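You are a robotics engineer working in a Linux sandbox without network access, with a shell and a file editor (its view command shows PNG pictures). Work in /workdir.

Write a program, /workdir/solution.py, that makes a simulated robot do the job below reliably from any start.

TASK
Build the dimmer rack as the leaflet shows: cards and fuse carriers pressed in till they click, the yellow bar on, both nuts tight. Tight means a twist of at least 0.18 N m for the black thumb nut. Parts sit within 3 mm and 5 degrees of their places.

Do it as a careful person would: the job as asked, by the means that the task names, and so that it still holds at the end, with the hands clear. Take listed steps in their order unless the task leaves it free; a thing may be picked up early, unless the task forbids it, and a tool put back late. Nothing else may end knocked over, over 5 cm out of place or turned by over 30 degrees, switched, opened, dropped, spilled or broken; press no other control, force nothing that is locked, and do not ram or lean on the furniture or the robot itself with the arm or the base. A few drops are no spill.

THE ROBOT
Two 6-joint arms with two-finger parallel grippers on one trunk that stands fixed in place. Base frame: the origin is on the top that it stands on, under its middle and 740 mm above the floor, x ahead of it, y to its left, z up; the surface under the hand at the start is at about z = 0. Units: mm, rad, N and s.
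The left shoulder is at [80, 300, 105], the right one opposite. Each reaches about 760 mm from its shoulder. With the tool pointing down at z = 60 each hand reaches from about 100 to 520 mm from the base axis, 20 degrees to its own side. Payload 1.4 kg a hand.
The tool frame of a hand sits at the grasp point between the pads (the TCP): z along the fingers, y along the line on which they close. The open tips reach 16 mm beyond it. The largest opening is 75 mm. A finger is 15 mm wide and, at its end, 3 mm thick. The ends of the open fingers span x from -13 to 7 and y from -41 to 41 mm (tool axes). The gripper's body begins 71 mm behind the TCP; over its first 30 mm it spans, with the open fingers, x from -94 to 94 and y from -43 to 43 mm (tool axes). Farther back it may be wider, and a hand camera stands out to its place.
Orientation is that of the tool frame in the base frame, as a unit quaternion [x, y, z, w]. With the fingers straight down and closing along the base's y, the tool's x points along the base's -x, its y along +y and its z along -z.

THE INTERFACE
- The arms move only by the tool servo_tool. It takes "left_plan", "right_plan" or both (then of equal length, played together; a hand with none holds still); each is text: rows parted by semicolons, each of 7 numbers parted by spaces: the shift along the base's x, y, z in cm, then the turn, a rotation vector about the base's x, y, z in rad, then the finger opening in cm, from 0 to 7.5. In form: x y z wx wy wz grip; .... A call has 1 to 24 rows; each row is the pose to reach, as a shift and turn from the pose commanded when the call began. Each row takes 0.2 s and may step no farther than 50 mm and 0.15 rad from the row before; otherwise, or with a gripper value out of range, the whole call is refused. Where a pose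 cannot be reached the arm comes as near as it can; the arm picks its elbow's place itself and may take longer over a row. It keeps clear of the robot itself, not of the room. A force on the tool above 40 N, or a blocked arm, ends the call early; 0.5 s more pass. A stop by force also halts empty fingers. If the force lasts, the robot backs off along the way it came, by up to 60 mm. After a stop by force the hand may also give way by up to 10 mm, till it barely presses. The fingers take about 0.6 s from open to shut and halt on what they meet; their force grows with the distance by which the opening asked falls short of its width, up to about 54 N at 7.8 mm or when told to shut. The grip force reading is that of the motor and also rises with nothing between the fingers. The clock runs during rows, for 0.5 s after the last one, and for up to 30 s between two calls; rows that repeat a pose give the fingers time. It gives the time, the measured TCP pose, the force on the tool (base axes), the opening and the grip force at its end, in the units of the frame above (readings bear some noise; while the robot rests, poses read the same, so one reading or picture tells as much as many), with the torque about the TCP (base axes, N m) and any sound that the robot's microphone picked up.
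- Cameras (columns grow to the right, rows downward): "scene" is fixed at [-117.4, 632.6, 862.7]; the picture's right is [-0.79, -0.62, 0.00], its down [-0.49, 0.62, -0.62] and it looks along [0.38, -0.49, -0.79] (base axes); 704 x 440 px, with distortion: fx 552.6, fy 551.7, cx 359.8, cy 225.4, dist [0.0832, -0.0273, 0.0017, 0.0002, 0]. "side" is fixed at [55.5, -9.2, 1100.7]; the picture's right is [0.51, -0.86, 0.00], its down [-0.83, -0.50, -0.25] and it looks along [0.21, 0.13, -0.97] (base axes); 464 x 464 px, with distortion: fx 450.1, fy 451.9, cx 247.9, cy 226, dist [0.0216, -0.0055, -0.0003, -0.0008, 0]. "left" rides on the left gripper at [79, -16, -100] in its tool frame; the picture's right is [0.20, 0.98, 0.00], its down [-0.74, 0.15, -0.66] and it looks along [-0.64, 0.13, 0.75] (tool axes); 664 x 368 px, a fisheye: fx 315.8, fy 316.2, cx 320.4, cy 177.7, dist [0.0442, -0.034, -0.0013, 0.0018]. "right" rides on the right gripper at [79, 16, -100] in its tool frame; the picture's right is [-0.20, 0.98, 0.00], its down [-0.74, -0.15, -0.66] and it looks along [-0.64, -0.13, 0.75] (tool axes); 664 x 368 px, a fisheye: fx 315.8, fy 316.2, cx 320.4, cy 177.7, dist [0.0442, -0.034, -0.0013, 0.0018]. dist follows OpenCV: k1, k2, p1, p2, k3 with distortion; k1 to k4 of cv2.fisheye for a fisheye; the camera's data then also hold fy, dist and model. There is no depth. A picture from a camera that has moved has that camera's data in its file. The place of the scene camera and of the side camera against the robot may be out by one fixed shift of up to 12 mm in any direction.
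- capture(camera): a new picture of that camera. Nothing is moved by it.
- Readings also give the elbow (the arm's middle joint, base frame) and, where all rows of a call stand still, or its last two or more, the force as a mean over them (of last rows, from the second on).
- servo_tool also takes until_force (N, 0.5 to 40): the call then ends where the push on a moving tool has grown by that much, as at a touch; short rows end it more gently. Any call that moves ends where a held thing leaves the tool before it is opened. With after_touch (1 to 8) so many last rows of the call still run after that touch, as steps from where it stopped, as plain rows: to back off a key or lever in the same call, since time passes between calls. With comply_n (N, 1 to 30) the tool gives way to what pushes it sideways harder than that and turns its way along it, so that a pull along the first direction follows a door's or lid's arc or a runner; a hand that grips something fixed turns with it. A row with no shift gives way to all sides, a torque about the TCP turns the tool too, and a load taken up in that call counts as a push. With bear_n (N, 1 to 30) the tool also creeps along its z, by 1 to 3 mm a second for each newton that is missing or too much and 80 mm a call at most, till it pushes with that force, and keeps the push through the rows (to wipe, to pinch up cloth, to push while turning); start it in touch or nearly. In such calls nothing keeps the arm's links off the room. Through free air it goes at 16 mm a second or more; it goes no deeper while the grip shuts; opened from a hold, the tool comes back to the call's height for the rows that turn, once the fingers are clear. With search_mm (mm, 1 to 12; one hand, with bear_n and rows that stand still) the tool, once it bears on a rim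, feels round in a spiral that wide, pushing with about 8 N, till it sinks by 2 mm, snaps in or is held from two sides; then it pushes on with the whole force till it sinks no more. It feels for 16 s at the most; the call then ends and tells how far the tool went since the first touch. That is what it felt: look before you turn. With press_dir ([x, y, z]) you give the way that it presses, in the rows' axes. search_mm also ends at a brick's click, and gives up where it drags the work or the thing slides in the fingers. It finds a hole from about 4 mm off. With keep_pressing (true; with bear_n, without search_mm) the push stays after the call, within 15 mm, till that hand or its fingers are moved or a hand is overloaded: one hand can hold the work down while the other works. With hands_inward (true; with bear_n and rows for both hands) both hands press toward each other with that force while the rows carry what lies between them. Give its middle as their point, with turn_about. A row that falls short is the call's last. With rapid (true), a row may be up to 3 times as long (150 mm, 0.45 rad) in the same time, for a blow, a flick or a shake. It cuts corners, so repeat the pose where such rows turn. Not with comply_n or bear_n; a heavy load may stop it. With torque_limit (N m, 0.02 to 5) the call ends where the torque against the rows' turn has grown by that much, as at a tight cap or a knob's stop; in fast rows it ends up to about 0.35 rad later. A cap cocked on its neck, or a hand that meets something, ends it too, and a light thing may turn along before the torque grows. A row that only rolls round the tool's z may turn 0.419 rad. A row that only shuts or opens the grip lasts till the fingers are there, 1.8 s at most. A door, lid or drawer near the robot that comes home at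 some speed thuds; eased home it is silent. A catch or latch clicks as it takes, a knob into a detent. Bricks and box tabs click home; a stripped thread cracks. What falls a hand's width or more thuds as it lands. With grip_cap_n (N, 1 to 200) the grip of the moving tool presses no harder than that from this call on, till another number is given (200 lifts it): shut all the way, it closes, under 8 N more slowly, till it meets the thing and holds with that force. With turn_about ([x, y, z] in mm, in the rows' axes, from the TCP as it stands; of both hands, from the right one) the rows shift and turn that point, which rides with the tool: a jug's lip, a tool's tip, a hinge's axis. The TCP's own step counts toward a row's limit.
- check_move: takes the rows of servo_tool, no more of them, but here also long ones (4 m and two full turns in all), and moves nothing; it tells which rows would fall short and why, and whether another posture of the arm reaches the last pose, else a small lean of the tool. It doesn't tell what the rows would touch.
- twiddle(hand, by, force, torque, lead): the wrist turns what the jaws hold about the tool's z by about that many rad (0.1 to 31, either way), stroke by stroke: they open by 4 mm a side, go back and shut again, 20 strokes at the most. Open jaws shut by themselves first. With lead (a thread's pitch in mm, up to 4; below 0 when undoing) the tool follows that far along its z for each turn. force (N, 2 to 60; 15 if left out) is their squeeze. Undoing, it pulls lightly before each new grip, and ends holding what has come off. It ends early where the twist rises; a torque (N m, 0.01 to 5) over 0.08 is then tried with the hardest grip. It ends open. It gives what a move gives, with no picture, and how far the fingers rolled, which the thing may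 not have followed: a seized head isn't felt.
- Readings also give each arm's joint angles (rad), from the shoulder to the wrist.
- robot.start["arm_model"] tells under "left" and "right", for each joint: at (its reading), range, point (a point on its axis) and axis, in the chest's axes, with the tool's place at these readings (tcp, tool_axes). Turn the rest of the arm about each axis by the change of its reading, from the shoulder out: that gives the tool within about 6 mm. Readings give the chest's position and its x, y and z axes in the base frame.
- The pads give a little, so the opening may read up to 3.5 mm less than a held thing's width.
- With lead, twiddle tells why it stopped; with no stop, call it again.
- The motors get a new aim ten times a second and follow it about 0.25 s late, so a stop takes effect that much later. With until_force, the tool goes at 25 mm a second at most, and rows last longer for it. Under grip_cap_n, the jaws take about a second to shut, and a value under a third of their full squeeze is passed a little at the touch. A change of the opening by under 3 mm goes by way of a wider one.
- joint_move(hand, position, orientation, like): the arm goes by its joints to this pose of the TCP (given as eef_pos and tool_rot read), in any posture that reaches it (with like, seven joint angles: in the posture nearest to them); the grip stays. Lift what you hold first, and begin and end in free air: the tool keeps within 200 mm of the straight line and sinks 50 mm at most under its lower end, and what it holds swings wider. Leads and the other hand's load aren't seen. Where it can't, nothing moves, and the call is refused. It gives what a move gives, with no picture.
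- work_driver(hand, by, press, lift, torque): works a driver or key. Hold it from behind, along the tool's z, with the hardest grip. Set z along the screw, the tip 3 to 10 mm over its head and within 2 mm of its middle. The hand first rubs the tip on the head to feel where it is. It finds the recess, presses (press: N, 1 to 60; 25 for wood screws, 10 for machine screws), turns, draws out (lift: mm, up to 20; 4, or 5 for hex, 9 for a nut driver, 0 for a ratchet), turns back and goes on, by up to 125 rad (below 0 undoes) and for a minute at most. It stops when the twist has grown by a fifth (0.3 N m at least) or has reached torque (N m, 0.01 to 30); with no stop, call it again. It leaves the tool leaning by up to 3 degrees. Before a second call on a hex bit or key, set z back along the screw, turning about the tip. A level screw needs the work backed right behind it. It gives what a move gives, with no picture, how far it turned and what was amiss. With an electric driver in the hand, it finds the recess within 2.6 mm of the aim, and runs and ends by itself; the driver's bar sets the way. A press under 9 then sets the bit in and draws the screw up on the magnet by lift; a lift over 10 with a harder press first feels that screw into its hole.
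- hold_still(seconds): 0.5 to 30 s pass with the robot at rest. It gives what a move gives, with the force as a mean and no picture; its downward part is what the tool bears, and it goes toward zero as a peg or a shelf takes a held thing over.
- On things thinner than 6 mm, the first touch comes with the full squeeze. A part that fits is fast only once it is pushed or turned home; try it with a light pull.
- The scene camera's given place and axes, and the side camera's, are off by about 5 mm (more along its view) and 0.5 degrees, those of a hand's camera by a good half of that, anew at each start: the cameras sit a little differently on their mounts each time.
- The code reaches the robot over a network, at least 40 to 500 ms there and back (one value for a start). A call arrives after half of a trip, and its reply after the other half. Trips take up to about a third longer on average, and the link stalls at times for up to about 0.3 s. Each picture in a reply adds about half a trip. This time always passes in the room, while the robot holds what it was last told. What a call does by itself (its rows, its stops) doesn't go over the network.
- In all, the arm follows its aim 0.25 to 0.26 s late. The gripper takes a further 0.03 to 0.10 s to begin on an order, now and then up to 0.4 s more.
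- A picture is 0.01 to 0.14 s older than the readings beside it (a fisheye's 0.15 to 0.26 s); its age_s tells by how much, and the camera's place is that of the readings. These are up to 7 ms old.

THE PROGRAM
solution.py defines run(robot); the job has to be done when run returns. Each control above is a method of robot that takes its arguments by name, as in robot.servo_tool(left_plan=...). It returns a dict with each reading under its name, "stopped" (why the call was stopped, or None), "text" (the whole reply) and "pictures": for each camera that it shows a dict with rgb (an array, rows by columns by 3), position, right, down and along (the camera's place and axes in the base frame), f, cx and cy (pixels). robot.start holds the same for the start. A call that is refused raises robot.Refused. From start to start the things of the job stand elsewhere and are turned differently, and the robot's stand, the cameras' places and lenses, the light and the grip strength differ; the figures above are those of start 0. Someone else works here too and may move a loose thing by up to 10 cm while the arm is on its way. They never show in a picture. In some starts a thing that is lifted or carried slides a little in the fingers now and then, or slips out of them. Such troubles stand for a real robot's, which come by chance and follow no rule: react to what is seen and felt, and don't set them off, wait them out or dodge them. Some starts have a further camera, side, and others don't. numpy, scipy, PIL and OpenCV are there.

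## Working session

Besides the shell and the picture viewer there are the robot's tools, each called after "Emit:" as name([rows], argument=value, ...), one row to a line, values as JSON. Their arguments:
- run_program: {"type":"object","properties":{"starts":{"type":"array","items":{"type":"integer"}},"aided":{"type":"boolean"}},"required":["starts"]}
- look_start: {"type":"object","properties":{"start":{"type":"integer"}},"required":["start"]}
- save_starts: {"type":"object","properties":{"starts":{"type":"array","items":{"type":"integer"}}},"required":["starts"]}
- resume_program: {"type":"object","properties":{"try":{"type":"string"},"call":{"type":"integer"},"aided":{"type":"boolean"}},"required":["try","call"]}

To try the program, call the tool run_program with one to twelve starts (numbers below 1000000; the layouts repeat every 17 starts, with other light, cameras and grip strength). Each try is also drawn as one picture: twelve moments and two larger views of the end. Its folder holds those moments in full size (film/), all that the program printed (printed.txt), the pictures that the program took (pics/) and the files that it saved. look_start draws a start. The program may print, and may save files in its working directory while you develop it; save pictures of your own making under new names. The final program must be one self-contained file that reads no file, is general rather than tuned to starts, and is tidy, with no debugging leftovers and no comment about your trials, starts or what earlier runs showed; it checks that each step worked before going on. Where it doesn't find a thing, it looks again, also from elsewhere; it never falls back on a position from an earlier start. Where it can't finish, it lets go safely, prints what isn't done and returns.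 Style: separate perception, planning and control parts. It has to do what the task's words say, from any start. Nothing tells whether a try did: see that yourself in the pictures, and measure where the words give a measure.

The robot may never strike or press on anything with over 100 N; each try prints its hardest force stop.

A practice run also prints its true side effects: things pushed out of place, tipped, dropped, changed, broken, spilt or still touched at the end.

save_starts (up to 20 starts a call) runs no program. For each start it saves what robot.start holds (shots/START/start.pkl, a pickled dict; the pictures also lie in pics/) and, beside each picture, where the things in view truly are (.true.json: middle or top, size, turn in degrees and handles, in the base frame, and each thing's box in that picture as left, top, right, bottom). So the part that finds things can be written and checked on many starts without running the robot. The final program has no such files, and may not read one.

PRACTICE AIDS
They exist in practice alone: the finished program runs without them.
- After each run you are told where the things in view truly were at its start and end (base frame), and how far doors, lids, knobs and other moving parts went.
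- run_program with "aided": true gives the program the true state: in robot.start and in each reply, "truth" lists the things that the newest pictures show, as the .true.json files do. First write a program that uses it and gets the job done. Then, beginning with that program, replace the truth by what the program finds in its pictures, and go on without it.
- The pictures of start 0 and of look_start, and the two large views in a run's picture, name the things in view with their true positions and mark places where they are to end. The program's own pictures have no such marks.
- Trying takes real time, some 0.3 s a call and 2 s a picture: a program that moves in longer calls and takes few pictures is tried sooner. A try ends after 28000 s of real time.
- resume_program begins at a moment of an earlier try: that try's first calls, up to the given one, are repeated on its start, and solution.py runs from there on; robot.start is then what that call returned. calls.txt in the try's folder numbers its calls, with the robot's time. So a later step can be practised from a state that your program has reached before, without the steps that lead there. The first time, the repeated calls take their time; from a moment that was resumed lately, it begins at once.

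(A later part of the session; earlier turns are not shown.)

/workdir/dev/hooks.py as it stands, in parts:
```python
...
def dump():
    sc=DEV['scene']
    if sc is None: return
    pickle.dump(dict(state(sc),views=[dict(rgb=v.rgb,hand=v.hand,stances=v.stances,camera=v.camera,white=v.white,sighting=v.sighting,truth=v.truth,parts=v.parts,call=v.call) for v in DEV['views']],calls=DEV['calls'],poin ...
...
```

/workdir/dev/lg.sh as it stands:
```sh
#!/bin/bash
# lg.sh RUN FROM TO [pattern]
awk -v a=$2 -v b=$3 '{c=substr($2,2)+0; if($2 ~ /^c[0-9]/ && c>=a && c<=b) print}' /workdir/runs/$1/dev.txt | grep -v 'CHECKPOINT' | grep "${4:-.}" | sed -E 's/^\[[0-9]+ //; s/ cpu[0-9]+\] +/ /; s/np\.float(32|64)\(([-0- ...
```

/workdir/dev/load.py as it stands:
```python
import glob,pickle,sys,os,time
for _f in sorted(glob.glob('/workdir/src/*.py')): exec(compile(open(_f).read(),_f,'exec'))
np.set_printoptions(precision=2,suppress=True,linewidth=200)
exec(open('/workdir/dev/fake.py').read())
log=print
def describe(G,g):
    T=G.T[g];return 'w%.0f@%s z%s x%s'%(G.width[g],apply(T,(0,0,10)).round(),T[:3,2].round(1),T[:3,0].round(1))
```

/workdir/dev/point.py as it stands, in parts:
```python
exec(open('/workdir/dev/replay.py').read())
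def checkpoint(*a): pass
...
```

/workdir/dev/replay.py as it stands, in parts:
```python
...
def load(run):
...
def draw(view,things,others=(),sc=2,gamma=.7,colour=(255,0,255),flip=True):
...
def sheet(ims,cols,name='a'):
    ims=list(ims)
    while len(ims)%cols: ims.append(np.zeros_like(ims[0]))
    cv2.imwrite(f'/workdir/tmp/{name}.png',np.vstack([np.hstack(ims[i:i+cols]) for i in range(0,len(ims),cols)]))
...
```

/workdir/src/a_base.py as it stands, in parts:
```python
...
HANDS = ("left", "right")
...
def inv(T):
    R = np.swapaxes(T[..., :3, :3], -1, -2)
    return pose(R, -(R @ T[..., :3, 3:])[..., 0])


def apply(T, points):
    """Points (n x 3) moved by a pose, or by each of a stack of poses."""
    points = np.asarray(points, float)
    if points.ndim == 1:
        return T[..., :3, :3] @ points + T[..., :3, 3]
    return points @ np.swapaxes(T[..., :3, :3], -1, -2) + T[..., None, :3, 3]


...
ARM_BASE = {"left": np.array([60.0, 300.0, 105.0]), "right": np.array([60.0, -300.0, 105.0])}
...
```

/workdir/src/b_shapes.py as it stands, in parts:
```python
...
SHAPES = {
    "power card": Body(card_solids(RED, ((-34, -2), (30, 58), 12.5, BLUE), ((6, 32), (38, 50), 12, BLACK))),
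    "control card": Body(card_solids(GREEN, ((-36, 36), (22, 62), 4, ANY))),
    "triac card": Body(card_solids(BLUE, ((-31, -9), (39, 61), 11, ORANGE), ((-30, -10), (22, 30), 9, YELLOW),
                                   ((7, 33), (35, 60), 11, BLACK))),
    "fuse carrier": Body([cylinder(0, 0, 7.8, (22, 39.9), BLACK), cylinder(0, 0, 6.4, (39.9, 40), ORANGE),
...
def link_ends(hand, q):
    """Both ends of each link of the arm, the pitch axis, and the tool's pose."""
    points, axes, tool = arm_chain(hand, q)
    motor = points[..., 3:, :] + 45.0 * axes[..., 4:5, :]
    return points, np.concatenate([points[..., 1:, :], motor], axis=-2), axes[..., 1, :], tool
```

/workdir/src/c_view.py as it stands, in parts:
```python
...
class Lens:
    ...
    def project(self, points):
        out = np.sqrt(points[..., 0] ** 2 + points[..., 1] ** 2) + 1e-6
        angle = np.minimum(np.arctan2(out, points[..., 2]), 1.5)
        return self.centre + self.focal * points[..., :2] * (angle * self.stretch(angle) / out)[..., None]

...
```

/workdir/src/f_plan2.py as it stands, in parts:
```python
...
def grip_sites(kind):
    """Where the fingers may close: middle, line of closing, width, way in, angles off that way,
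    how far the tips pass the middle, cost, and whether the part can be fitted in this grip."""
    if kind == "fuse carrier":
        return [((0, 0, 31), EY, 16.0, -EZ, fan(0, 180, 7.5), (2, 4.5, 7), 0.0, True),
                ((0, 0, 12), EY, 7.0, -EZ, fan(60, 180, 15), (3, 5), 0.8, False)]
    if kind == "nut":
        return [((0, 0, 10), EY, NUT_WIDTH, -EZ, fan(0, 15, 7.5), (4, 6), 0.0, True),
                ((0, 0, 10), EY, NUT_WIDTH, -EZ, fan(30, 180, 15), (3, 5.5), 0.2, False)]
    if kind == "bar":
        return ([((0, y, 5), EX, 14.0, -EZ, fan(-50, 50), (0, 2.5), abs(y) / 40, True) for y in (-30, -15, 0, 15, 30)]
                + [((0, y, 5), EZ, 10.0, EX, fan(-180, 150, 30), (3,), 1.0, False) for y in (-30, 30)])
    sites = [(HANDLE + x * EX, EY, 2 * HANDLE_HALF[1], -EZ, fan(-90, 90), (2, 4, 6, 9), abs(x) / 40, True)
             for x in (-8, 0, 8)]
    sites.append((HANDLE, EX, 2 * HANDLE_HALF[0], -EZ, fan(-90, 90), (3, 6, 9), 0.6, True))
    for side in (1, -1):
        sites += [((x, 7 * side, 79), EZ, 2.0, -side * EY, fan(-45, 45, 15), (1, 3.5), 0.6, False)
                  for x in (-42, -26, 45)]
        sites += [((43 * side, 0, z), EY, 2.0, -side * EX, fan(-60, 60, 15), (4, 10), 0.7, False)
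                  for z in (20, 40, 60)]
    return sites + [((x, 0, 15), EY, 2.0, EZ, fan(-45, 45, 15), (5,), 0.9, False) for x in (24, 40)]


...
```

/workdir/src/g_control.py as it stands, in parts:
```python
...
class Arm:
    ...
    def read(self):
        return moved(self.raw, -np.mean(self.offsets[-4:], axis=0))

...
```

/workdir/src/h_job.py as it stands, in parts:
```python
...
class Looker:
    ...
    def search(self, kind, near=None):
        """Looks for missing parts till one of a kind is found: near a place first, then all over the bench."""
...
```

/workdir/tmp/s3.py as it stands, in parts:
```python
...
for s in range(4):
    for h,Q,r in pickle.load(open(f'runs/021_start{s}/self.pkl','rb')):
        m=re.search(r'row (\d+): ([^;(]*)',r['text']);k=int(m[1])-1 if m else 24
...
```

```bash
cd /workdir; cat > tmp/s4.py <<'E'
exec(open('/workdir/dev/load.py').read())
from scipy.optimize import least_squares
free,hit,edge=pickle.load(open('tmp/self.pkl','rb'))
B=ARM_BASE['left']
def seg(p,a,b):
    d=b-a;t=np.clip(((p-a)*d).sum(-1)/(d*d).sum(-1),0,1);return np.linalg.norm(p-a-t[...,None]*d,axis=-1)
def prep(q):
    st,en,ax,tool=link_ends('left',q);return st,en,ax,tool
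K=7
x0=np.r_[np.array([(0,0,0,20),(-20,35,-60,25),(-20,-35,-60,25),(-75,0,-76,25),(-44,0,-120,35),(82,-16,-110,30),(-44,0,-168,35)],float).ravel(),0,105,42,40,0,1,48,38, 0,0,48,80, 32,32,80]
def dist(x,pre,full=False):
    st,en,ax,tool=pre;S=x[:4*K].reshape(K,4);y=x[4*K:]
    P=np.concatenate([apply(tool,S[:,:3]),en[:,1:3]],1);r=np.r_[S[:,3],y[6],y[7]]
    base=seg(P,np.r_[B[:2],y[0]],np.r_[B[:2],y[1]])-y[2]
    u=(en[:,:1]-st[:,:1]);up=seg(P,st[:,:1]+u*y[4]/264,st[:,:1]+u*(1+y[5]/264))-y[3]
    col=seg(P,np.array([y[8],0,0]),np.array([y[8],0,y[11]+y[9]]))-y[10]
    o=np.stack([P[...,0]-y[12],abs(P[...,1])-y[13],y[14]-P[...,2]],-1);tr=np.linalg.norm(np.maximum(o,0),axis=-1)+np.minimum(o.max(-1),0)
    d=np.stack([base,up,col,tr],1)-r
    return d if full else d.min((1,2))
pf,ph,pe=prep(free[::2]),prep(hit),prep(edge)
def res(x): return np.r_[np.maximum(dist(x,ph)+1,0),np.minimum(dist(x,pe)-1,0),np.minimum(dist(x,pf)-1,0),(x-x0)*.02]
x=x0
for sc in (20,8,4): x=least_squares(res,x,loss='cauchy',f_scale=sc,max_nfev=40,diff_step=None).x
print(x[:4*K].reshape(K,4).round(),x[4*K:].round())
d=dist(x,ph);f=dist(x,prep(free));print('hit',np.percentile(d,[50,75,90,95,99,100]),'free',np.percentile(f,[0,.1,1,5]))
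D=dist(x,ph,True).reshape(len(d),-1).argmin(1);print(np.bincount(D,minlength=4*(K+2)).reshape(4,-1))
T=ph[3]
for k in np.argsort(-d)[:14]: print(round(d[k]),hit[k].round(2),(T[k,:3,3]).round(),T[k,:3,2].round(1),T[k,:3,0].round(1),divmod(D[k],K+2))
pickle.dump(x,open('tmp/selfx.pkl','wb'))
E
time python3 tmp/s4.py | sed 's/np.int64//g'
```

```text
[[  -3.  -14.   33.    6.]
 [ -16.   33.  -51.   22.]
 [  -8.  -38.  -45.   15.]
 [ -59.   -2.  -53.   47.]
 [ -52.  -35.  -75.    9.]
 [  82.  -19. -110.    2.]
 [ -33.    4. -205.   34.]] [ 82.  82.  81.  55. -16.   1.  38.  16. -30. -52.  84.  28.  -2.  17.  80.]
hit [  0.01  10.34  28.93  38.26  51.77 108.13] free [-24.79 -16.18  -5.55   0.36]
[[ 31 228 118 134  11 174  18   0   1]
 [  1  67  39  47   6 383   9   0   8]
 [ 24   0   4  24   0   1   6   2   0]
 [  4   0   0   9   0   2   4   9   0]]
108 [ 1.47  0.48  0.46  1.31 -0.57 -1.09] [203. 485.  39.] [ 0.5 -0.6 -0.7] [ 0.7 -0.1  0.7] ((0), (1))
77 [-1.11  0.39  0.4   1.46 -0.05  1.7 ] [177. 146.  26.] [-0.3  0.5 -0.8] [ 0.9  0.4 -0.1] ((2), (3))
74 [-0.93  0.82  0.58  1.37  0.77  0.88] [259. 268.  18.] [ 0.2  1.  -0.3] [0.6 0.1 0.8] ((0), (3))
70 [ 1.52  0.57  0.65  1.42  1.05 -1.57] [-56. 438.  23.] [-0.9 -0.4 -0.2] [ 0.5 -0.8 -0.4] ((0), (5))
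68 [ 1.64 -0.4   0.82  0.98  0.08 -1.66] [ 77. 512.  64.] [-0.1  0.2 -1. ] [ 1.   0.2 -0.1] ((1), (1))
61 [-1.47 -0.52  0.9   1.23 -1.19  1.92] [-63. 139. 125.] [-0.9 -0.1 -0.4] [ 0.4 -0.3 -0.9] ((0), (2))
59 [-1.01  0.72  0.71  1.2   0.72  1.06] [245. 267.   4.] [ 0.2  0.9 -0.4] [0.7 0.1 0.7] ((0), (3))
56 [-1.41  0.2   0.74  1.16  0.46  1.26] [195. 169.  31.] [ 0.4  0.5 -0.8] [0.8 0.2 0.5] ((0), (3))
56 [-1.1   0.39  0.66  1.38  0.72  1.2 ] [255. 226.  67.] [ 0.3  0.8 -0.5] [0.7 0.1 0.7] ((0), (3))
55 [0.99 0.85 0.87 1.05 1.03 0.78] [-14. 476.   8.] [-1.   0.1 -0.2] [-0.1  0.4  0.9] ((0), (2))
55 [ 1.5  -0.08  0.58  1.39  0.33 -1.51] [ 59. 464.  70.] [-0.3 -0.3 -0.9] [ 0.9 -0.2 -0.3] ((1), (1))
53 [ 1.26  0.63  0.76  1.23 -0.87 -0.79] [239. 376.  37.] [ 0.6 -0.8 -0.3] [ 0.5 -0.   0.9] ((0), (1))
52 [ 1.76  0.08  0.85  1.07  0.88 -1.19] [-65. 411.  22.] [-0.7 -0.4 -0.6] [ 0.7 -0.5 -0.5] ((0), (1))
52 [0.88 0.5  0.95 0.97 1.03 0.83] [ 11. 491.  35.] [-0.9  0.2 -0.3] [-0.3  0.3  0.9] ((0), (2))
real	1m8.594s
user	1m18.261s
sys	0m0.240s
```

```bash
cd /workdir; cat > tmp/s5.py <<'E'
exec(open('/workdir/dev/load.py').read())
import re
from scipy.optimize import least_squares
rows=[]
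for s in range(4):
    for h,Q,r in pickle.load(open(f'runs/021_start{s}/self.pkl','rb')):
        m=re.search(r'row (\d+): ([^;(]*); short by ([\d.]+) mm and ([\d.]+)',r['text']);k=int(m[1])-1 if m else 24
        if m and 'body' in m[2] and k>5: rows.append((h,s,Q[k]*([-1,1,1,1,-1,-1] if h=='right' else 1),float(m[3]),float(m[4]),k,r['text']))
src=open('tmp/s4.py').read();exec(src[src.index('B=ARM'):src.index('pf,ph')]);x=pickle.load(open('tmp/selfx.pkl','rb'))
q=np.array([r[2] for r in rows]);d=dist(x,prep(q))
for k in np.argsort(-d)[:24]: r=rows[k];print(round(d[k]),r[0][0],r[1],r[2].round(2),r[3],r[4],r[5],r[6].split('short:')[1].split('(')[0][:50])
print([ (h,s,round(np.mean([d[k]>25 for k,r in enumerate(rows) if r[0]==h and r[1]==s]),2)) for h in HANDS for s in range(4)])
E
python3 tmp/s5.py | sed 's/np.float64//g'
```

```text
108 l 1 [ 1.47  0.48  0.46  1.31 -0.57 -1.09] 6.0 3.944 18  row 19 
77 r 0 [-1.11  0.39  0.4   1.46 -0.05  1.7 ] 9.0 4.538 19  row 20 
74 l 0 [-0.93  0.82  0.58  1.37  0.77  0.88] 4.0 3.368 9  row 10, 22, 23, 24 
70 l 3 [ 1.52  0.57  0.65  1.42  1.05 -1.57] 17.0 6.021 17  row 18 
68 r 3 [ 1.64 -0.4   0.82  0.98  0.08 -1.66] 10.0 4.276 21  row 22 
61 r 3 [-1.47 -0.52  0.9   1.23 -1.19  1.92] 13.0 5.62 21  row 22 
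59 r 3 [-1.01  0.72  0.71  1.2   0.72  1.06] 5.0 3.735 9  row 10, 16, 17, 18, 19, 20, 21, 22, 23, 24 
56 r 2 [-1.41  0.2   0.74  1.16  0.46  1.26] 8.0 4.73 11  row 12, 13, 14, 15, 16, 17, 18, 19, 20, 21, 22, 2
56 l 2 [-1.1   0.39  0.66  1.38  0.72  1.2 ] 5.0 4.084 8  row 9, 15, 16, 17, 18, 19, 20, 21, 22, 23, 24 
55 l 2 [0.99 0.85 0.87 1.05 1.03 0.78] 5.0 0.035 16  row 17, 18, 19, 20, 21, 22, 23, 24 
55 l 1 [ 1.5  -0.08  0.58  1.39  0.33 -1.51] 12.0 4.922 15  row 16, 18, 19, 20, 21, 22, 23, 24 
53 l 3 [ 1.26  0.63  0.76  1.23 -0.87 -0.79] 3.0 4.241 11  row 12, 18, 19, 20, 21, 22, 23, 24 
52 l 2 [ 1.76  0.08  0.85  1.07  0.88 -1.19] 20.0 6.144 17  row 18, 19, 20, 21, 22, 23, 24 
52 r 1 [0.88 0.5  0.95 0.97 1.03 0.83] 9.0 0.052 15  row 16, 17, 18, 19, 20, 21, 22, 23, 24 
52 r 3 [ 1.87 -0.29  1.    0.84  0.95 -1.03] 18.0 6.144 23  row 24 
52 r 0 [ 0.87  0.55  0.87  1.03 -0.82 -1.22] 5.0 3.613 12  row 13, 19, 20, 21, 22, 23, 24 
51 l 2 [-0.74  0.81  0.71  1.35  0.89  0.87] 2.0 3.281 14  row 15 
50 r 3 [0.69 0.52 1.01 0.82 1.07 1.41] 3.0 0.017 21  row 22, 23, 24 
50 r 2 [1.32 0.46 0.71 1.34 0.8  1.22] 8.0 0.052 9  row 10, 11, 12, 13, 14, 15, 16, 17, 18, 19, 20, 2
50 l 2 [1.18 0.59 0.96 0.91 1.08 1.57] 7.0 0.035 23  row 24 
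50 r 1 [ 1.14  0.37  0.65  1.22  0.31 -0.92] 7.0 0.035 9  row 10, 11, 12, 13, 14, 15, 16, 17, 18, 19, 20, 2
50 l 1 [ 1.66 -0.27  0.77  1.13 -0.02 -1.46] 10.0 4.852 22  row 23 
50 r 3 [-1.02  0.23  0.64  1.24 -0.22 -0.44] 4.0 0.017 7  row 8, 9, 10, 11, 12, 13, 14, 15, 16, 17, 18, 19,
49 l 1 [0.87 0.54 0.74 1.38 0.92 1.02] 3.0 0.035 14  row 15, 16, 17, 18, 19, 20, 21, 22, 23, 24 
[('left', 0, (0.12)), ('left', 1, (0.16)), ('left', 2, (0.13)), ('left', 3, (0.13)), ('right', 0, (0.12)), ('right', 1, (0.12)), ('right', 2, (0.17)), ('right', 3, (0.13))]
```

```bash
cd /workdir; cat > tmp/s6.py <<'E'
exec(open('/workdir/dev/load.py').read())
import re
from scipy.optimize import least_squares
free=[];hit=[];edge=[]
for s in range(4):
    for h,Q,r in pickle.load(open(f'runs/021_start{s}/self.pkl','rb')):
        m=re.search(r'row (\d+): ([^;(]*).*?short by ([\d.]+) mm and ([\d.]+)',r['text']);k=int(m[1])-1 if m else 24
        if 'fall short' in r['text'] and not m: continue
        if h=='right': Q=Q*[-1,1,1,1,-1,-1]
        free+=list(Q[max(k-4,4):k])
        if m and 'body' in m[2] and k>5 and float(m[4])<.5: hit.append(Q[k]);edge.append(Q[k-1])
free,hit,edge=map(np.array,(free,hit,edge));print(len(free),len(hit));pickle.dump((free,hit,edge),open('tmp/self.pkl','wb'))
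B=ARM_BASE['left']
def seg(p,a,b):
    d=b-a;t=np.clip(((p-a)*d).sum(-1)/(d*d).sum(-1),0,1);return np.linalg.norm(p-a-t[...,None]*d,axis=-1)
def boxd(P,c,h):
    o=abs(P-c)-h;return np.linalg.norm(np.maximum(o,0),axis=-1)+np.minimum(o.max(-1),0)
def prep(q): return link_ends('left',q)
K=8
x0=np.r_[np.array([(0,35,0,10),(0,-35,0,10),(-20,35,-60,25),(-20,-35,-60,25),(-75,0,-76,25),(-44,0,-120,35),(82,-16,-110,30),(-44,0,-168,35)],float).ravel(),0,105,42,40,0,1,48,38, 0,0,48,80, 32,32,80, 40,100,20,0]
def dist(x,pre,full=False):
    st,en,ax,tool=pre;S=x[:4*K].reshape(K,4);y=x[4*K:]
    P=np.concatenate([apply(tool,S[:,:3]),en[:,1:3]],1);r=np.r_[S[:,3],y[6],y[7]]
    base=seg(P,np.r_[B[:2],y[0]],np.r_[B[:2],y[1]])-y[2]
    u=(en[:,:1]-st[:,:1]);up=seg(P,st[:,:1]+u*y[4]/264,st[:,:1]+u*(1+y[5]/264))-y[3]
    col=seg(P,np.array([y[8],0,0]),np.array([y[8],0,y[11]+y[9]]))-y[10]
    o=np.stack([P[...,0]-y[12],abs(P[...,1])-y[13],y[14]-P[...,2]],-1);tr=np.linalg.norm(np.maximum(o,0),axis=-1)+np.minimum(o.max(-1),0)
    d=np.stack([base,up,col,tr,boxd(P,np.r_[B[0]+y[18],B[1],0],y[15:18])],1)-r
    return d if full else d.min((1,2))
if __name__=='__main__':
    pf,ph,pe=prep(free[::3]),prep(hit),prep(edge)
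    def res(x): return np.r_[np.maximum(dist(x,ph)+1,0),np.minimum(dist(x,pe)-1,0),np.minimum(dist(x,pf)-1,0),(x-x0)*.08]
    x=x0
    for sc in (30,10): x=least_squares(res,x,loss='soft_l1',f_scale=sc,max_nfev=30).x
    print(x[:4*K].reshape(K,4).round(),x[4*K:].round())
    d=dist(x,ph);f=dist(x,prep(free));print('hit',np.percentile(d,[50,75,90,95,99,100]),'free',np.percentile(f,[0,.1,1,5]))
    D=dist(x,ph,True).reshape(len(d),-1).argmin(1);print(np.bincount(D,minlength=5*(K+2)).reshape(5,-1))
    T=ph[3]
    for k in np.argsort(-d)[:8]: print(round(d[k]),hit[k].round(2),(T[k,:3,3]).round(),T[k,:3,2].round(1),T[k,:3,0].round(1),divmod(D[k],K+2))
    pickle.dump(x,open('tmp/selfx.pkl','wb'))
E
time python3 tmp/s6.py | sed 's/np.int64//g'
```

```text
9197 1259
[[ -11.   23.   12.  -32.]
 [ -12.  -39.    8.  -33.]
 [ -13.   42.  -53.  -26.]
 [ -11.  -52.  -50.  -36.]
 [ -83.    1.  -57.   -7.]
 [ -50. -117. -114.  -88.]
 [  78.  -19. -110.  -33.]
 [ -45.  -15. -126.  -40.]] [ 87.  85. 116.  94. -19.   1. -11. -25.  15. -22.  90.  58.  42.  52.  80.  43. 162.  86.  30.]
hit [-1.98  3.48  8.5  12.44 23.74 35.93] free [-31.5  -22.63 -10.08  -2.05]
[[ 17  16  57  37  16  12 113   1   0   0]
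 [  8  18  72  27  42   4 379   3   0  16]
 [  4  12   0   0  18   0   0   0   5   1]
 [  0   4   0   0   6   0   2   0   7   0]
 [ 61  59  72  14 101   0  41   4   3   7]]
36 [1.77 0.22 0.8  1.33 0.53 1.19] [-78. 380.  57.] [-0.4 -0.7 -0.6] [-0.8 -0.1  0.6] ((0), (4))
35 [ 1.9   0.45  0.47  1.49 -0.12  1.09] [ -3. 423.  38.] [ 0.4 -0.7 -0.7] [-0.7 -0.7  0.3] ((0), (1))
33 [-1.38  0.35  0.79  0.91  0.54 -0.68] [145. 185. -34.] [ 0.4  0.5 -0.8] [-0.7  0.7  0.1] ((4), (1))
31 [1.32 0.22 0.91 1.3  0.98 0.51] [-61. 432.  99.] [-0.9 -0.2 -0.4] [-0.3 -0.2  0.9] ((0), (3))
30 [-1.54 -0.85  1.25  0.78 -0.8  -1.22] [-84. 178.  85.] [-0.7 -0.3 -0.6] [-0.7  0.6  0.5] ((0), (2))
29 [ 1.31  0.48  0.7   1.25  0.62 -1.35] [ 26. 417. -10.] [-0.7 -0.5 -0.5] [ 0.6 -0.8 -0.2] ((4), (2))
27 [1.5  0.77 0.68 1.21 0.58 0.55] [-43. 403.  -1.] [-0.6 -0.7 -0.4] [-0.4 -0.1  0.9] ((4), (4))
26 [-1.39  0.28  0.56  1.42 -0.6  -0.94] [-33. 122.  85.] [-0.7  0.4 -0.6] [-0.7  0.   0.7] ((2), (4))
real	0m51.267s
user	0m57.551s
sys	0m0.160s
```

```bash
cd /workdir; cat > tmp/s7.py <<'E'
exec(open('/workdir/dev/load.py').read())
from scipy.optimize import least_squares
free,hit,edge=pickle.load(open('tmp/self.pkl','rb'));B=ARM_BASE['left']
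def seg(p,a,b):
    d=b-a;t=np.clip(((p-a)*d).sum(-1)/(d*d).sum(-1),0,1);return np.linalg.norm(p-a-t[...,None]*d,axis=-1)
def prep(q): return link_ends('left',q)
K=7
x0=np.r_[np.array([(0,30,0,10),(0,-30,0,10),(-20,35,-55,25),(-20,-35,-55,25),(-75,0,-66,35),(-44,0,-130,30),(82,-16,-110,25)],float).ravel(),48,38, 0,70,30,50, 0,90,55, 50,-15, 0,50,0,60]
def dist(x,pre,full=False):
    st,en,ax,tool=pre;S=x[:4*K].reshape(K,4);y=x[4*K:]
    P=np.concatenate([apply(tool,S[:,:3]),en[:,1:3]],1);r=np.r_[S[:,3],y[0],y[1]]
    plate=seg(P,np.r_[B[0]+y[2],B[1]-y[3],y[4]],np.r_[B[0]+y[2],B[1]+y[3],y[4]])-y[5]
    base=seg(P,np.r_[B[:2],y[6]],np.r_[B[:2],y[7]])-y[8]
    u=(en[:,:1]-st[:,:1]);up=seg(P,st[:,:1]+u*y[10]/264,st[:,:1]+u)-y[9]
    col=seg(P,np.array([y[11],0,0]),np.array([y[11]+y[13],0,400]))-y[12]
    d=np.stack([plate,base,up,col],1)-r
    return d if full else d.min((1,2))
pf,ph,pe=prep(free[::3]),prep(hit),prep(edge)
def res(x): return np.r_[np.maximum(dist(x,ph)+1,0),np.minimum(dist(x,pe)-1,0),np.minimum(dist(x,pf)-1,0),(x-x0)*.1,(x[4*K-1]-25)*5]
x=x0
for sc in (30,10): x=least_squares(res,x,loss='soft_l1',f_scale=sc,max_nfev=30).x
print(x[:4*K].reshape(K,4).round(),x[4*K:].round())
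d=dist(x,ph);f=dist(x,prep(free));print('hit',np.percentile(d,[50,75,90,95,99,100]),'free',np.percentile(f,[0,.1,1,5]))
D=dist(x,ph,True).reshape(len(d),-1).argmin(1);print(np.bincount(D,minlength=4*(K+2)).reshape(4,-1))
m=(ph[3][:,2,2]<-.7)&(ph[3][:,2,3]>10)&(ph[3][:,0,3]>90);print('front',m.sum(),np.percentile(d[m],[0,5,50,90,95,99,100]),np.percentile(dist(x,pe)[m],[0,1,5,50]))
pickle.dump(x,open('tmp/selfx.pkl','wb'))
E
time python3 tmp/s7.py | sed 's/np.int64//g'
```

```text
[[  -1.   35.    6.   19.]
 [  -2.  -39.    3.   20.]
 [  -8.   44.  -55.   30.]
 [ -11.  -42.  -55.   32.]
 [ -50.   -1.  -66.   70.]
 [ -44.   -0. -130.   30.]
 [  79.  -18. -112.   25.]] [  58.   35.   14.   86.   44.   16.   76.   95.   48.   36.   -7.   30.   25. -183.   60.]
hit [-2.82  1.02  4.35  7.08 13.72 25.8 ] free [-30.42 -14.75  -5.47   0.35]
[[ 80  67  73  43 122   0  82   2   6]
 [ 11   7  16   5  14   0  42   0   0]
 [  9  18  66  41  95   0 390   0   7]
 [  2  16   0   1  27   0   4  12   1]]
front 360 [-21.86 -11.38  -3.28   2.64   5.12   9.17  25.74] [-12.66  -7.78  -4.9    4.85]
real	0m31.438s
user	0m36.813s
sys	0m0.175s
```

```bash
cd /workdir; P='route\|TROUBLE\|gripped\|confirm\|again\|found\|hidden\|stopped\|reach'; W=170 dev/lg.sh 020_start4 308 400 "$P" | sed 's/fuse carrier/fc/g' | head -30; echo; W=170 dev/lg.sh 020_start5 590 640 "$P" | sed 's/fuse carrier/fc/g' | head -24
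```

```text
c314 v99 confirm the triac card in slot 5 True 0.34 -0.14 ('triac', [350.0, -45.0, 72.0], -90.0, 0)
c314 v99 route fc [ 98.24 -83.22 28.52] pick right fit fc 1 cost 1.0 w16@[ 1. 0. 33.] z[-0.4 0. -0.9] x[ 0.9 0. -0.4] False [-114.3 46.02 72.09]
c316 v100 again fc gain -0.66 share 0.16 cells 305 by [ -5.56 -8.78 12.97 -61.59 -0.71 -40.11]
c316 v100 TROUBLE the fc isn't where it was
c323 v103 again fc gain -2.28 share 0.12 cells 381 by [-0. -1.44 -1.23 0.96 0.09 -0.03]
c333 v107 found fc [ 65.49 -52.99 15.78] tilt 91 gain 1.42 share 0.76
c333 v107 route fc [-180.33 -229.21 20.35] pick right fit fc 1 cost 1.1 w16@[ 1. 0. 33.] z[-0.3 0. -1. ] x[ 1. 0. -0.3] False [-112.8 47. 72.59]
c339 v108 gripped fc width 16.0 gap 14.9 off [-0.15 0.86 -0.09 0.15 0.19 0.21]
c341 v109 again fc gain 1.45 share 0.75 cells 330 by [-0.58 1.18 -1.53 -4.04 -4.05 0.45]
c341 v109 route fc [-178.6 -229.01 56.76] held right fit fc 1 cost 0.2 w16@[ 2. -2. 35.] z[-0.2 0.3 -0.9] x[ 0.5 -0.8 -0.4] False [-113.08 43.8 73.9 ]
c342 v109 right {'18} t 765.2 F [1.3, 1.0, -1.0] Mz -0.01 gap 0.0 38.0 stopped in row 14 (right hand): the held thing left the tool 
c342 v109 TROUBLE the fc has slipped out
c348 v112 again fc gain -0.83 share 0.29 cells 425 by [ 19.03 -6.2 3.65 -4.2 109.27 12.21]
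c356 v116 found fc [-152.94 -121.03 13.69] tilt 106 gain 1.43 share 0.80
c356 v116 route fc [-152.94 -121.03 13.69] pick right fit fc 1 cost 3.0 w16@[ 2. 0. 32.] z[-0.9 0. -0.4] x[ 0.4 0. -0.9] False [-121.6 44.46 65.59]
c362 v117 right {'7, 'until_force': 12} t 815.9 F [0.9, 0.3, 1.9] Mz 0.03 gap 32.3 0.0 stopped in row 6 (right hand): the force on the tool changed by as much as was aske
c362 v117 gripped fc width 16.0 gap 32.3 off [-0.51 0.52 -5.98 -0. -0.41 -0.85]
c364 v117 right {'6} t 818.8 F [1.7, 0.3, -1.7] Mz -0.01 gap 32.3 0.1 {'right hand out of reach, approached as far as the arm can': "row 4 (row 4: the arm would meet the 
c364 v117 TROUBLE the fingers didn't get the fc
c373 v120 route fc [-152.88 -120.95 13.44] pick left fit fc 1 cost 3.7 w16@[-0. 0. 31.] z[-0.9 0. -0.4] x[-0.4 0. 0.9] False [-119.6 45.61 64.64]
c385 v121 gripped fc width 16.0 gap 14.5 off [ 0.46 -0.4 0.81 -0.28 -0.05 0.01]
c387 v122 again fc gain 1.34 share 0.70 cells 325 by [-0.65 -0.4 -1.19 -3.64 2.8 0.01]

c592 v181 found fc [ -41.06 -134.84 16.52] tilt 91 gain 1.97 share 0.71
c592 v181 route fc [ -41.06 -134.84 16.52] pick right fit fc 3 cost 2.9 w16@[ 2. 0. 32.] z[-0.9 0. -0.4] x[ 0.4 0. -0.9] False [-121.6 -55.54 65.59]
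c594 v182 again fc gain 2.06 share 0.55 cells 315 by [ 0.21 -0.49 0.39 1.22 -0.45 0.46]
c599 v182 gripped fc width 16.0 gap 14.3 off [ 0.36 1.27 -1.19 -0.39 -0.05 -0.22]
c601 v183 again fc gain 1.84 share 0.22 cells 290 by [-0.01 0.01 0.16 -0.01 -0.02 0. ]
c605 v185 again fc gain 1.74 share 0.25 cells 269 by [ -3.15 -20.39 -23.24 -29.47 -24.99 -3.83]
c605 v185 TROUBLE the fc doesn't sit in the hand as it did
c611 v188 again fc gain 1.59 share 0.26 cells 392 by [ -5.14 -15.9 4.72 -34.52 -41.78 -1.9 ]
c611 v188 route fc [ -41.71 -136.21 48.89] held right fit fc 3 cost 0.9 w16@[-2. -1. 32.] z[ 0.9 0.2 -0.4] x[-0.4 -0.1 -0.9] False [-121.7 -55.6 65.43
c617 v190 again fc gain 1.12 share 0.39 cells 391 by [ 30.34 -16.53 53.5 18.86 140.94 28.16]
c617 v190 TROUBLE the fc has slid in the fingers
```

```bash
cd /workdir; tail -5 runs/020_start4/dev.txt | cut -c1-150; grep -c CHECKPOINT runs/020_start4/dev.txt; python3 - <<'E'
exec(open('/workdir/dev/replay.py').read())
ims=[]
for run,nums in (('020_start4',(116,121)),('020_start5',(181,182,184,189))):
    sc,views,D=load(run)
    for n in nums:
        v=views[n];v.camera=v.camera0;tool=sc.models[v.hand].tool(v.stances[v.hand][0])
        tools=[sc.models[h].tool(v.stances[h][0]) for h in HANDS if v.stances[h][1]<60]
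        k=min([k for k in range(len(v.parts)) if v.parts[k][0]=='fuse carrier'],key=lambda k:min(np.linalg.norm(apply(v.parts[k][1],(0,0,20))-t[:3,3]) for t in tools))
        th=[(SHAPES[a],T) for a,T in v.parts];c=v.lens.project(apply(inv(v.camera),apply(th[k][1],(0,0,20))))
        for t in ([],[th[k]]):
            im=draw(v,t,[x for j,x in enumerate(th) if j!=k],sc=3,gamma=.6,flip=False)
            im=cv2.getRectSubPix(im,(360,360),tuple(float(x) for x in (c+.5)*3))[::-1,::-1].copy();cv2.putText(im,'%s %d %s'%(run[-1],n,v.hand),(5,20),0,.6,(0,255,255),2);ims.append(im)
sheet(ims,4)
E
```

```text
[1993 c387 v122 cpu497] CHECKPOINT nut 1
[1995 c387 v122 cpu500] CHECKPOINT nut 1
[1998 c387 v122 cpu502] CHECKPOINT nut 1
[2000 c387 v122 cpu505] CHECKPOINT nut 1
[2055 c388 v122 cpu518]     servo_tool left {'left_plan': 19} t 907.4 F [-0.8, -0.6, -0.6] Mz -0.02 gap 14.5 49.6  
89
```

View /workdir/tmp/a.png

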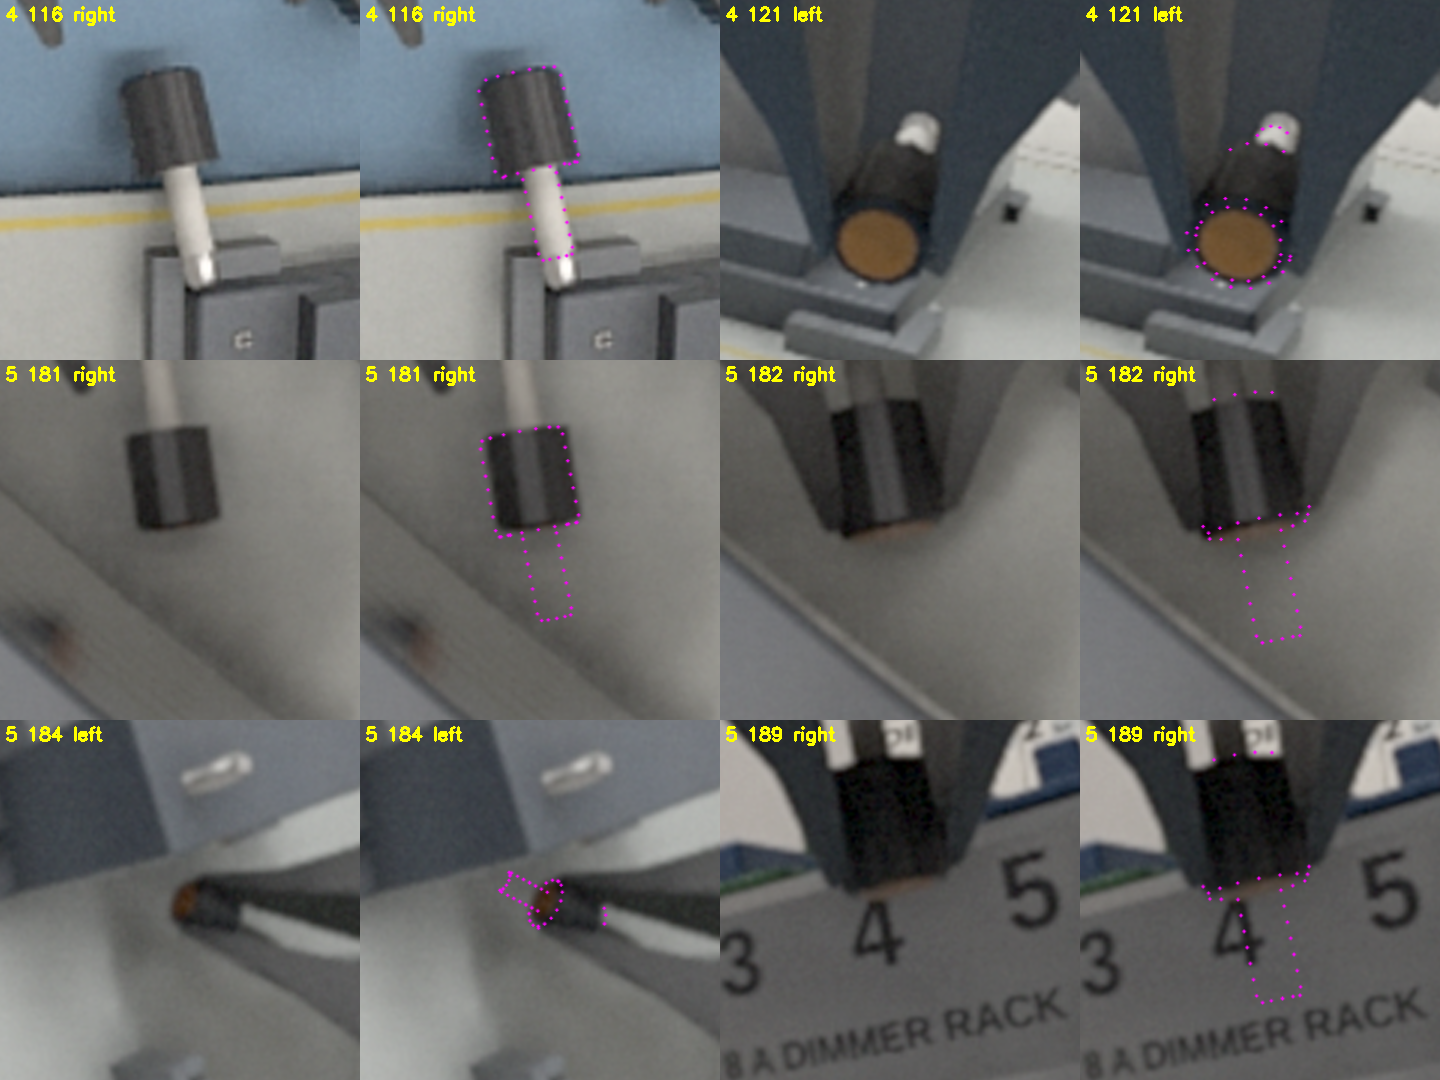

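```bash
cd /workdir; P='route\|TROUBLE\|gripped\|confirm\|again\|found\|hidden\|stopped\|reach'; f(){ echo "== $1"; W=${4:-200} dev/lg.sh 020_start$1 $2 $3 "$P" | sed 's/fuse carrier/fc/g; s/the force on the tool changed by as much as was aske.*/FORCE/' | head -9; }; f 10 236 250; f 10 384 392; f 5 141 150;  f 0 606 620; f 4 100 111; f 6 170 180; f 11 424 434; f 6 598 608
```

```text
== 10
c239 v60 gripped power card width 43.4 gap 43.2 off [ 0.17 -0.01 0.91 0. 0.1 0.44]
c241 v61 route power card [-162.85 167.75 56.07] held left fit the power card in slot 1 cost 0.3 w43@[10. 0. 90.] z[ 0. -0.9 -0.5] x[ 0. 0.5 -0.9] False [-14.27 69. 117. ]
c241 v61 TROUBLE there is no free way for the left arm
c241 v61 route power card [-162.85 167.75 56.07] held left fit the power card in slot 1 cost 0.3 w43@[10. 0. 90.] z[ 0. -0.9 -0.5] x[ 0. 0.5 -0.9] False [-14.27 69. 117. ]
== 10
c384 v102 gripped triac card width 2.0 gap 1.6 off [ 0.19 0.4 -0.04 0.04 0.14 -0.16]
c386 v103 route triac card [-185.04 -127.89 55.93] held right pass the triac card in slot 5 cost 2.5 w2@[-41. 9. 79.] z[-0. -1. -0.] x[ 1. -0. 0.] w11@[10. 0. 90.] z[ 0.6 0. -0.8] x[-0.8 0. -0.6] [-16
c388 v104 TROUBLE there is no free way for the left arm
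c388 v104 route triac card [-172.9 40.98 149.34] held right pass the triac card in slot 5 cost 3.9 w2@[-41. 8. 79.] z[ 0. -1. -0.] x[1. 0. 0.] w43@[10. 0. 91.] z[ 0. -0.5 -0.9] x[ 0. 0.9 -0.5] [ 36.11
== 5
c145 v49 again control card gain 1.74 share 0.67 cells 1904 by [ 0.86 -0.34 0.79 -0.6 0.32 -0.12]
c145 v49 confirm the control card in slot 3 True 1.16 0.78 ('contr', [351.0, 115.0, 73.0], -90.0, 1)
c145 v49 route power card [ 2.21 285.31 34.99] pick left fit the power card in slot 1 cost 2.9 w11@[10. 0. 90.] z[ 0.3 0. -0.9] x[-0.9 0. -0.3] False [-17.42 60. 121.4 ]
c145 v49 TROUBLE there is no free way for the left arm
c145 v49 route power card [ 2.21 285.31 34.99] pick left fit the power card in slot 1 cost 2.9 w11@[10. 0. 90.] z[ 0.3 0. -0.9] x[-0.9 0. -0.3] False [-17.42 60. 121.4 ]
c145 v49 TROUBLE there is no free way for the left arm
c145 v49 route power card [ 2.21 285.31 34.99] pick left fit the power card in slot 1 cost 2.9 w11@[10. 0. 90.] z[ 0.3 0. -0.9] x[-0.9 0. -0.3] False [-17.42 60. 121.4 ]
== 0
c611 v165 gripped fc width 7.0 gap 5.0 off [ 0.37 -0.34 0.51 -0.15 0.02 -0.15]
c613 v166 again fc gain 1.68 share 0.63 cells 297 by [-0.62 0.08 0.04 -0.06 1.37 0.12]
c613 v166 route fc [-204.97 -235.45 47.37] held left pass fc 3 cost 3.2 w7@[ 0. -0. 12.] z[ 1. -0. 0.] x[-0. -0. 1.] w16@[ 1. 0. 33.] z[-0.3 0. -1. ] x[ 1. 0. -0.3] [-52.58 44.2 29
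c615 v167 again fc gain 0.52 share 0.68 cells 303 by [-0.11 0.04 0.16 0.14 0.33 0.08]
c616 v167 right {'15} t 1356.4 F [0.9, -1.1, 0.5] Mz 0.07 gap 31.6 0.0 stopped in row 3 (right hand): the arm was blocked (forearm on something outside) {'the right forearm leant on something, up to 4
c616 v167 TROUBLE the right arm was stopped on its way
== 4
c104 v35 again power card gain 0.57 share 0.42 cells 375 by [-1.28 -0.49 -1.27 0.78 5.51 -0.49]
c108 v35 gripped power card width 11.2 gap 24.8 off [ 0.28 -0.32 0.49 0. 0.15 -0.18]
c110 v35 TROUBLE the fingers didn't get the power card
== 6
c177 v62 gripped triac card width 11.2 gap 24.6 off [ 0.83 0.11 0.87 -0.12 0.25 -0.06]
c179 v62 TROUBLE the fingers didn't get the triac card
== 11
c431 v107 gripped triac card width 11.2 gap 24.6 off [ 1.01 -0.97 1.57 -0.25 0.12 0.45]
c433 v107 TROUBLE the fingers didn't get the triac card
== 6
c601 v174 right {'7, 'until_force': 12} t 1303.2 F [-0.5, 0.5, -0.2] Mz -0.04 gap 42.0 0.1 {'right hand out of reach, approached as far as the arm can': "row 4 (row 4: the arm would meet the robot's b
c602 v174 right {'4} t 1304.2 F [-0.5, 2.0, 0.5] Mz -0.05 gap 42.0 0.1 {'right hand out of reach, approached as far as the arm can': "row 2 (row 2: the arm would meet the robot's body; short by 8.0 mm
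c603 v174 right {'4} t 1305.2 F [-1.2, 0.7, 0.3] Mz 0.02 gap 42.0 0.0 {'right hand out of reach, approached as far as the arm can': "row 2 (row 2: the arm would meet the robot's body; short by 8.0 mm 
c604 v174 right {'4} t 1306.3 F [-0.2, -0.8, -1.0] Mz -0.02 gap 42.0 0.0 {'right hand out of reach, approached as far as the arm can': "row 2 (row 2: the arm would meet the robot's body; short by 8.0 
c605 v174 gripped nut width 26.0 gap 0.0 off [ -0.24 -1.91 -10.37 0.45 -0.34 0.04]
c607 v174 TROUBLE the fingers didn't get the nut
```

```bash
cd /workdir; W=150 dev/lg.sh 020_start1 504 585 'hover\|entered\|rests\|pressed\|eased\|TROUBLE\|confirm' | head -24;  W=150 dev/lg.sh 020_start7 318 360 'hover\|entered\|rests\|TROUBLE\|confirm'
```

```text
c511 v155 hover [-1.93 0.32 -1.46 0.15 -0.18 -0.25]
c514 v157 hover [-1.2 -0.13 -0.86 -0.17 -0.06 -0.19]
c516 v157 entered (0.83, 11.91) rim 20.5 F [ 0.1 0. -0.1] ('locki', [307.0, -186.0, 117.0], -90.0, 2)
c518 v157 rests (0.99, 3.80) F [0.1 0.2 1.6] ('locki', [306.0, -185.0, 109.0], -90.0, 1)
c519 v157 pressed 7.0 (1.47, 3.37) F [0.07 0.36 5.77] ('locki', [306.0, -185.0, 109.0], -90.0, 1)
c521 v157 eased (1.27, 4.07) F [ 0.34 0.04 -0.75] ('locki', [306.0, -185.0, 109.0], -90.0, 1)
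c525 v159 hover [ 1.07 0.17 -0.42 0.18 -0.03 0.17]
c527 v159 entered (0.58, 12.25) rim 20.5 F [ 0.3 0.2 -0.4] ('locki', [307.0, -185.0, 117.0], -90.0, 1)
c529 v159 rests (1.29, 3.93) F [-1. 0.5 2.7] ('locki', [306.0, -185.0, 109.0], -90.0, 1)
c530 v159 pressed 7.0 (1.70, 3.53) F [0.53 0.11 5.36] ('locki', [305.0, -186.0, 109.0], -90.0, 1)
c532 v159 eased (1.33, 4.58) F [ 0.9 0.27 -0.72] ('locki', [305.0, -186.0, 109.0], -90.0, 1)
c536 v161 hover [0.19 0.44 0.89 0.09 0.13 0.21]
c538 v161 entered (0.57, 10.61) rim 20.5 F [ 1. 0.5 -0.4] ('locki', [307.0, -186.0, 116.0], -90.0, 1)
c540 v161 rests (1.03, 3.82) F [ 0.2 -0.2 2. ] ('locki', [306.0, -185.0, 109.0], -90.0, 1)
c541 v161 pressed 7.0 (1.67, 3.19) F [-0.23 0.4 4.57] ('locki', [306.0, -186.0, 109.0], -90.0, 1)
c543 v161 eased (1.12, 3.96) F [-0.24 0.46 -1.17] ('locki', [306.0, -186.0, 109.0], -90.0, 1)
c547 v163 hover [-0.12 -1.79 -0.56 -0.16 0.21 -0.1 ]
c550 v165 hover [-0.54 0.35 0.47 0.28 -0.07 0.11]
c552 v165 entered (1.42, 10.31) rim 20.5 F [ 1.4 0.3 -0.5] ('locki', [307.0, -184.0, 116.0], -90.0, 1)
c554 v165 rests (0.86, 3.77) F [0. 1.4 0.7] ('locki', [306.0, -185.0, 109.0], -90.0, 1)
c555 v165 pressed 7.0 (1.61, 2.91) F [ 0.58 -0.05 4.38] ('locki', [306.0, -185.0, 109.0], -90.0, 1)
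c557 v165 eased (1.94, 3.93) F [-0.19 -0.33 -0.99] ('locki', [306.0, -185.0, 109.0], -90.0, 1)
c559 v165 TROUBLE the bar doesn't go in
c567 v169 hover [ 0.41 0.58 -0.19 -0.03 0.24 -0.16]
c327 v96 hover [-0.91 1.7 -3.66 0.14 0.19 0.36]
c330 v98 hover [-0.22 0.77 1.08 -0.05 -0.36 0.05]
c332 v98 entered (2.98, 21.77) rim 22.0 F [0. 1.1 3.5] ('fuse ', [264.0, 167.0, 72.0], -60.0, 2)
c336 v100 hover [ 1.49 -0.01 1.78 0.27 0.07 0.01]
c339 v102 hover [-1.81 2.11 0.79 0.37 0.27 -0. ]
c342 v104 hover [-1.35 -0.39 -6.35 0.19 0.29 -0.01]
c344 v104 entered (1.92, 21.76) rim 22.0 F [-0.6 0.4 2.3] ('fuse ', [264.0, 167.0, 72.0], -60.0, 2)
c348 v106 hover [ 1.22 0.06 3.46 -0.07 -0.22 -0.03]
c351 v108 hover [-1.18 1.14 -1.61 0.1 0.04 0.27]
c353 v108 entered (0.70, 14.42) rim 22.0 F [-0.4 0.9 2.2] ('fuse ', [263.0, 164.0, 64.0], -60.0, 2)
c355 v108 rests (0.72, 9.85) F [-0.1 -1.8 0.7] ('fuse ', [263.0, 164.0, 60.0], -60.0, 2)
```

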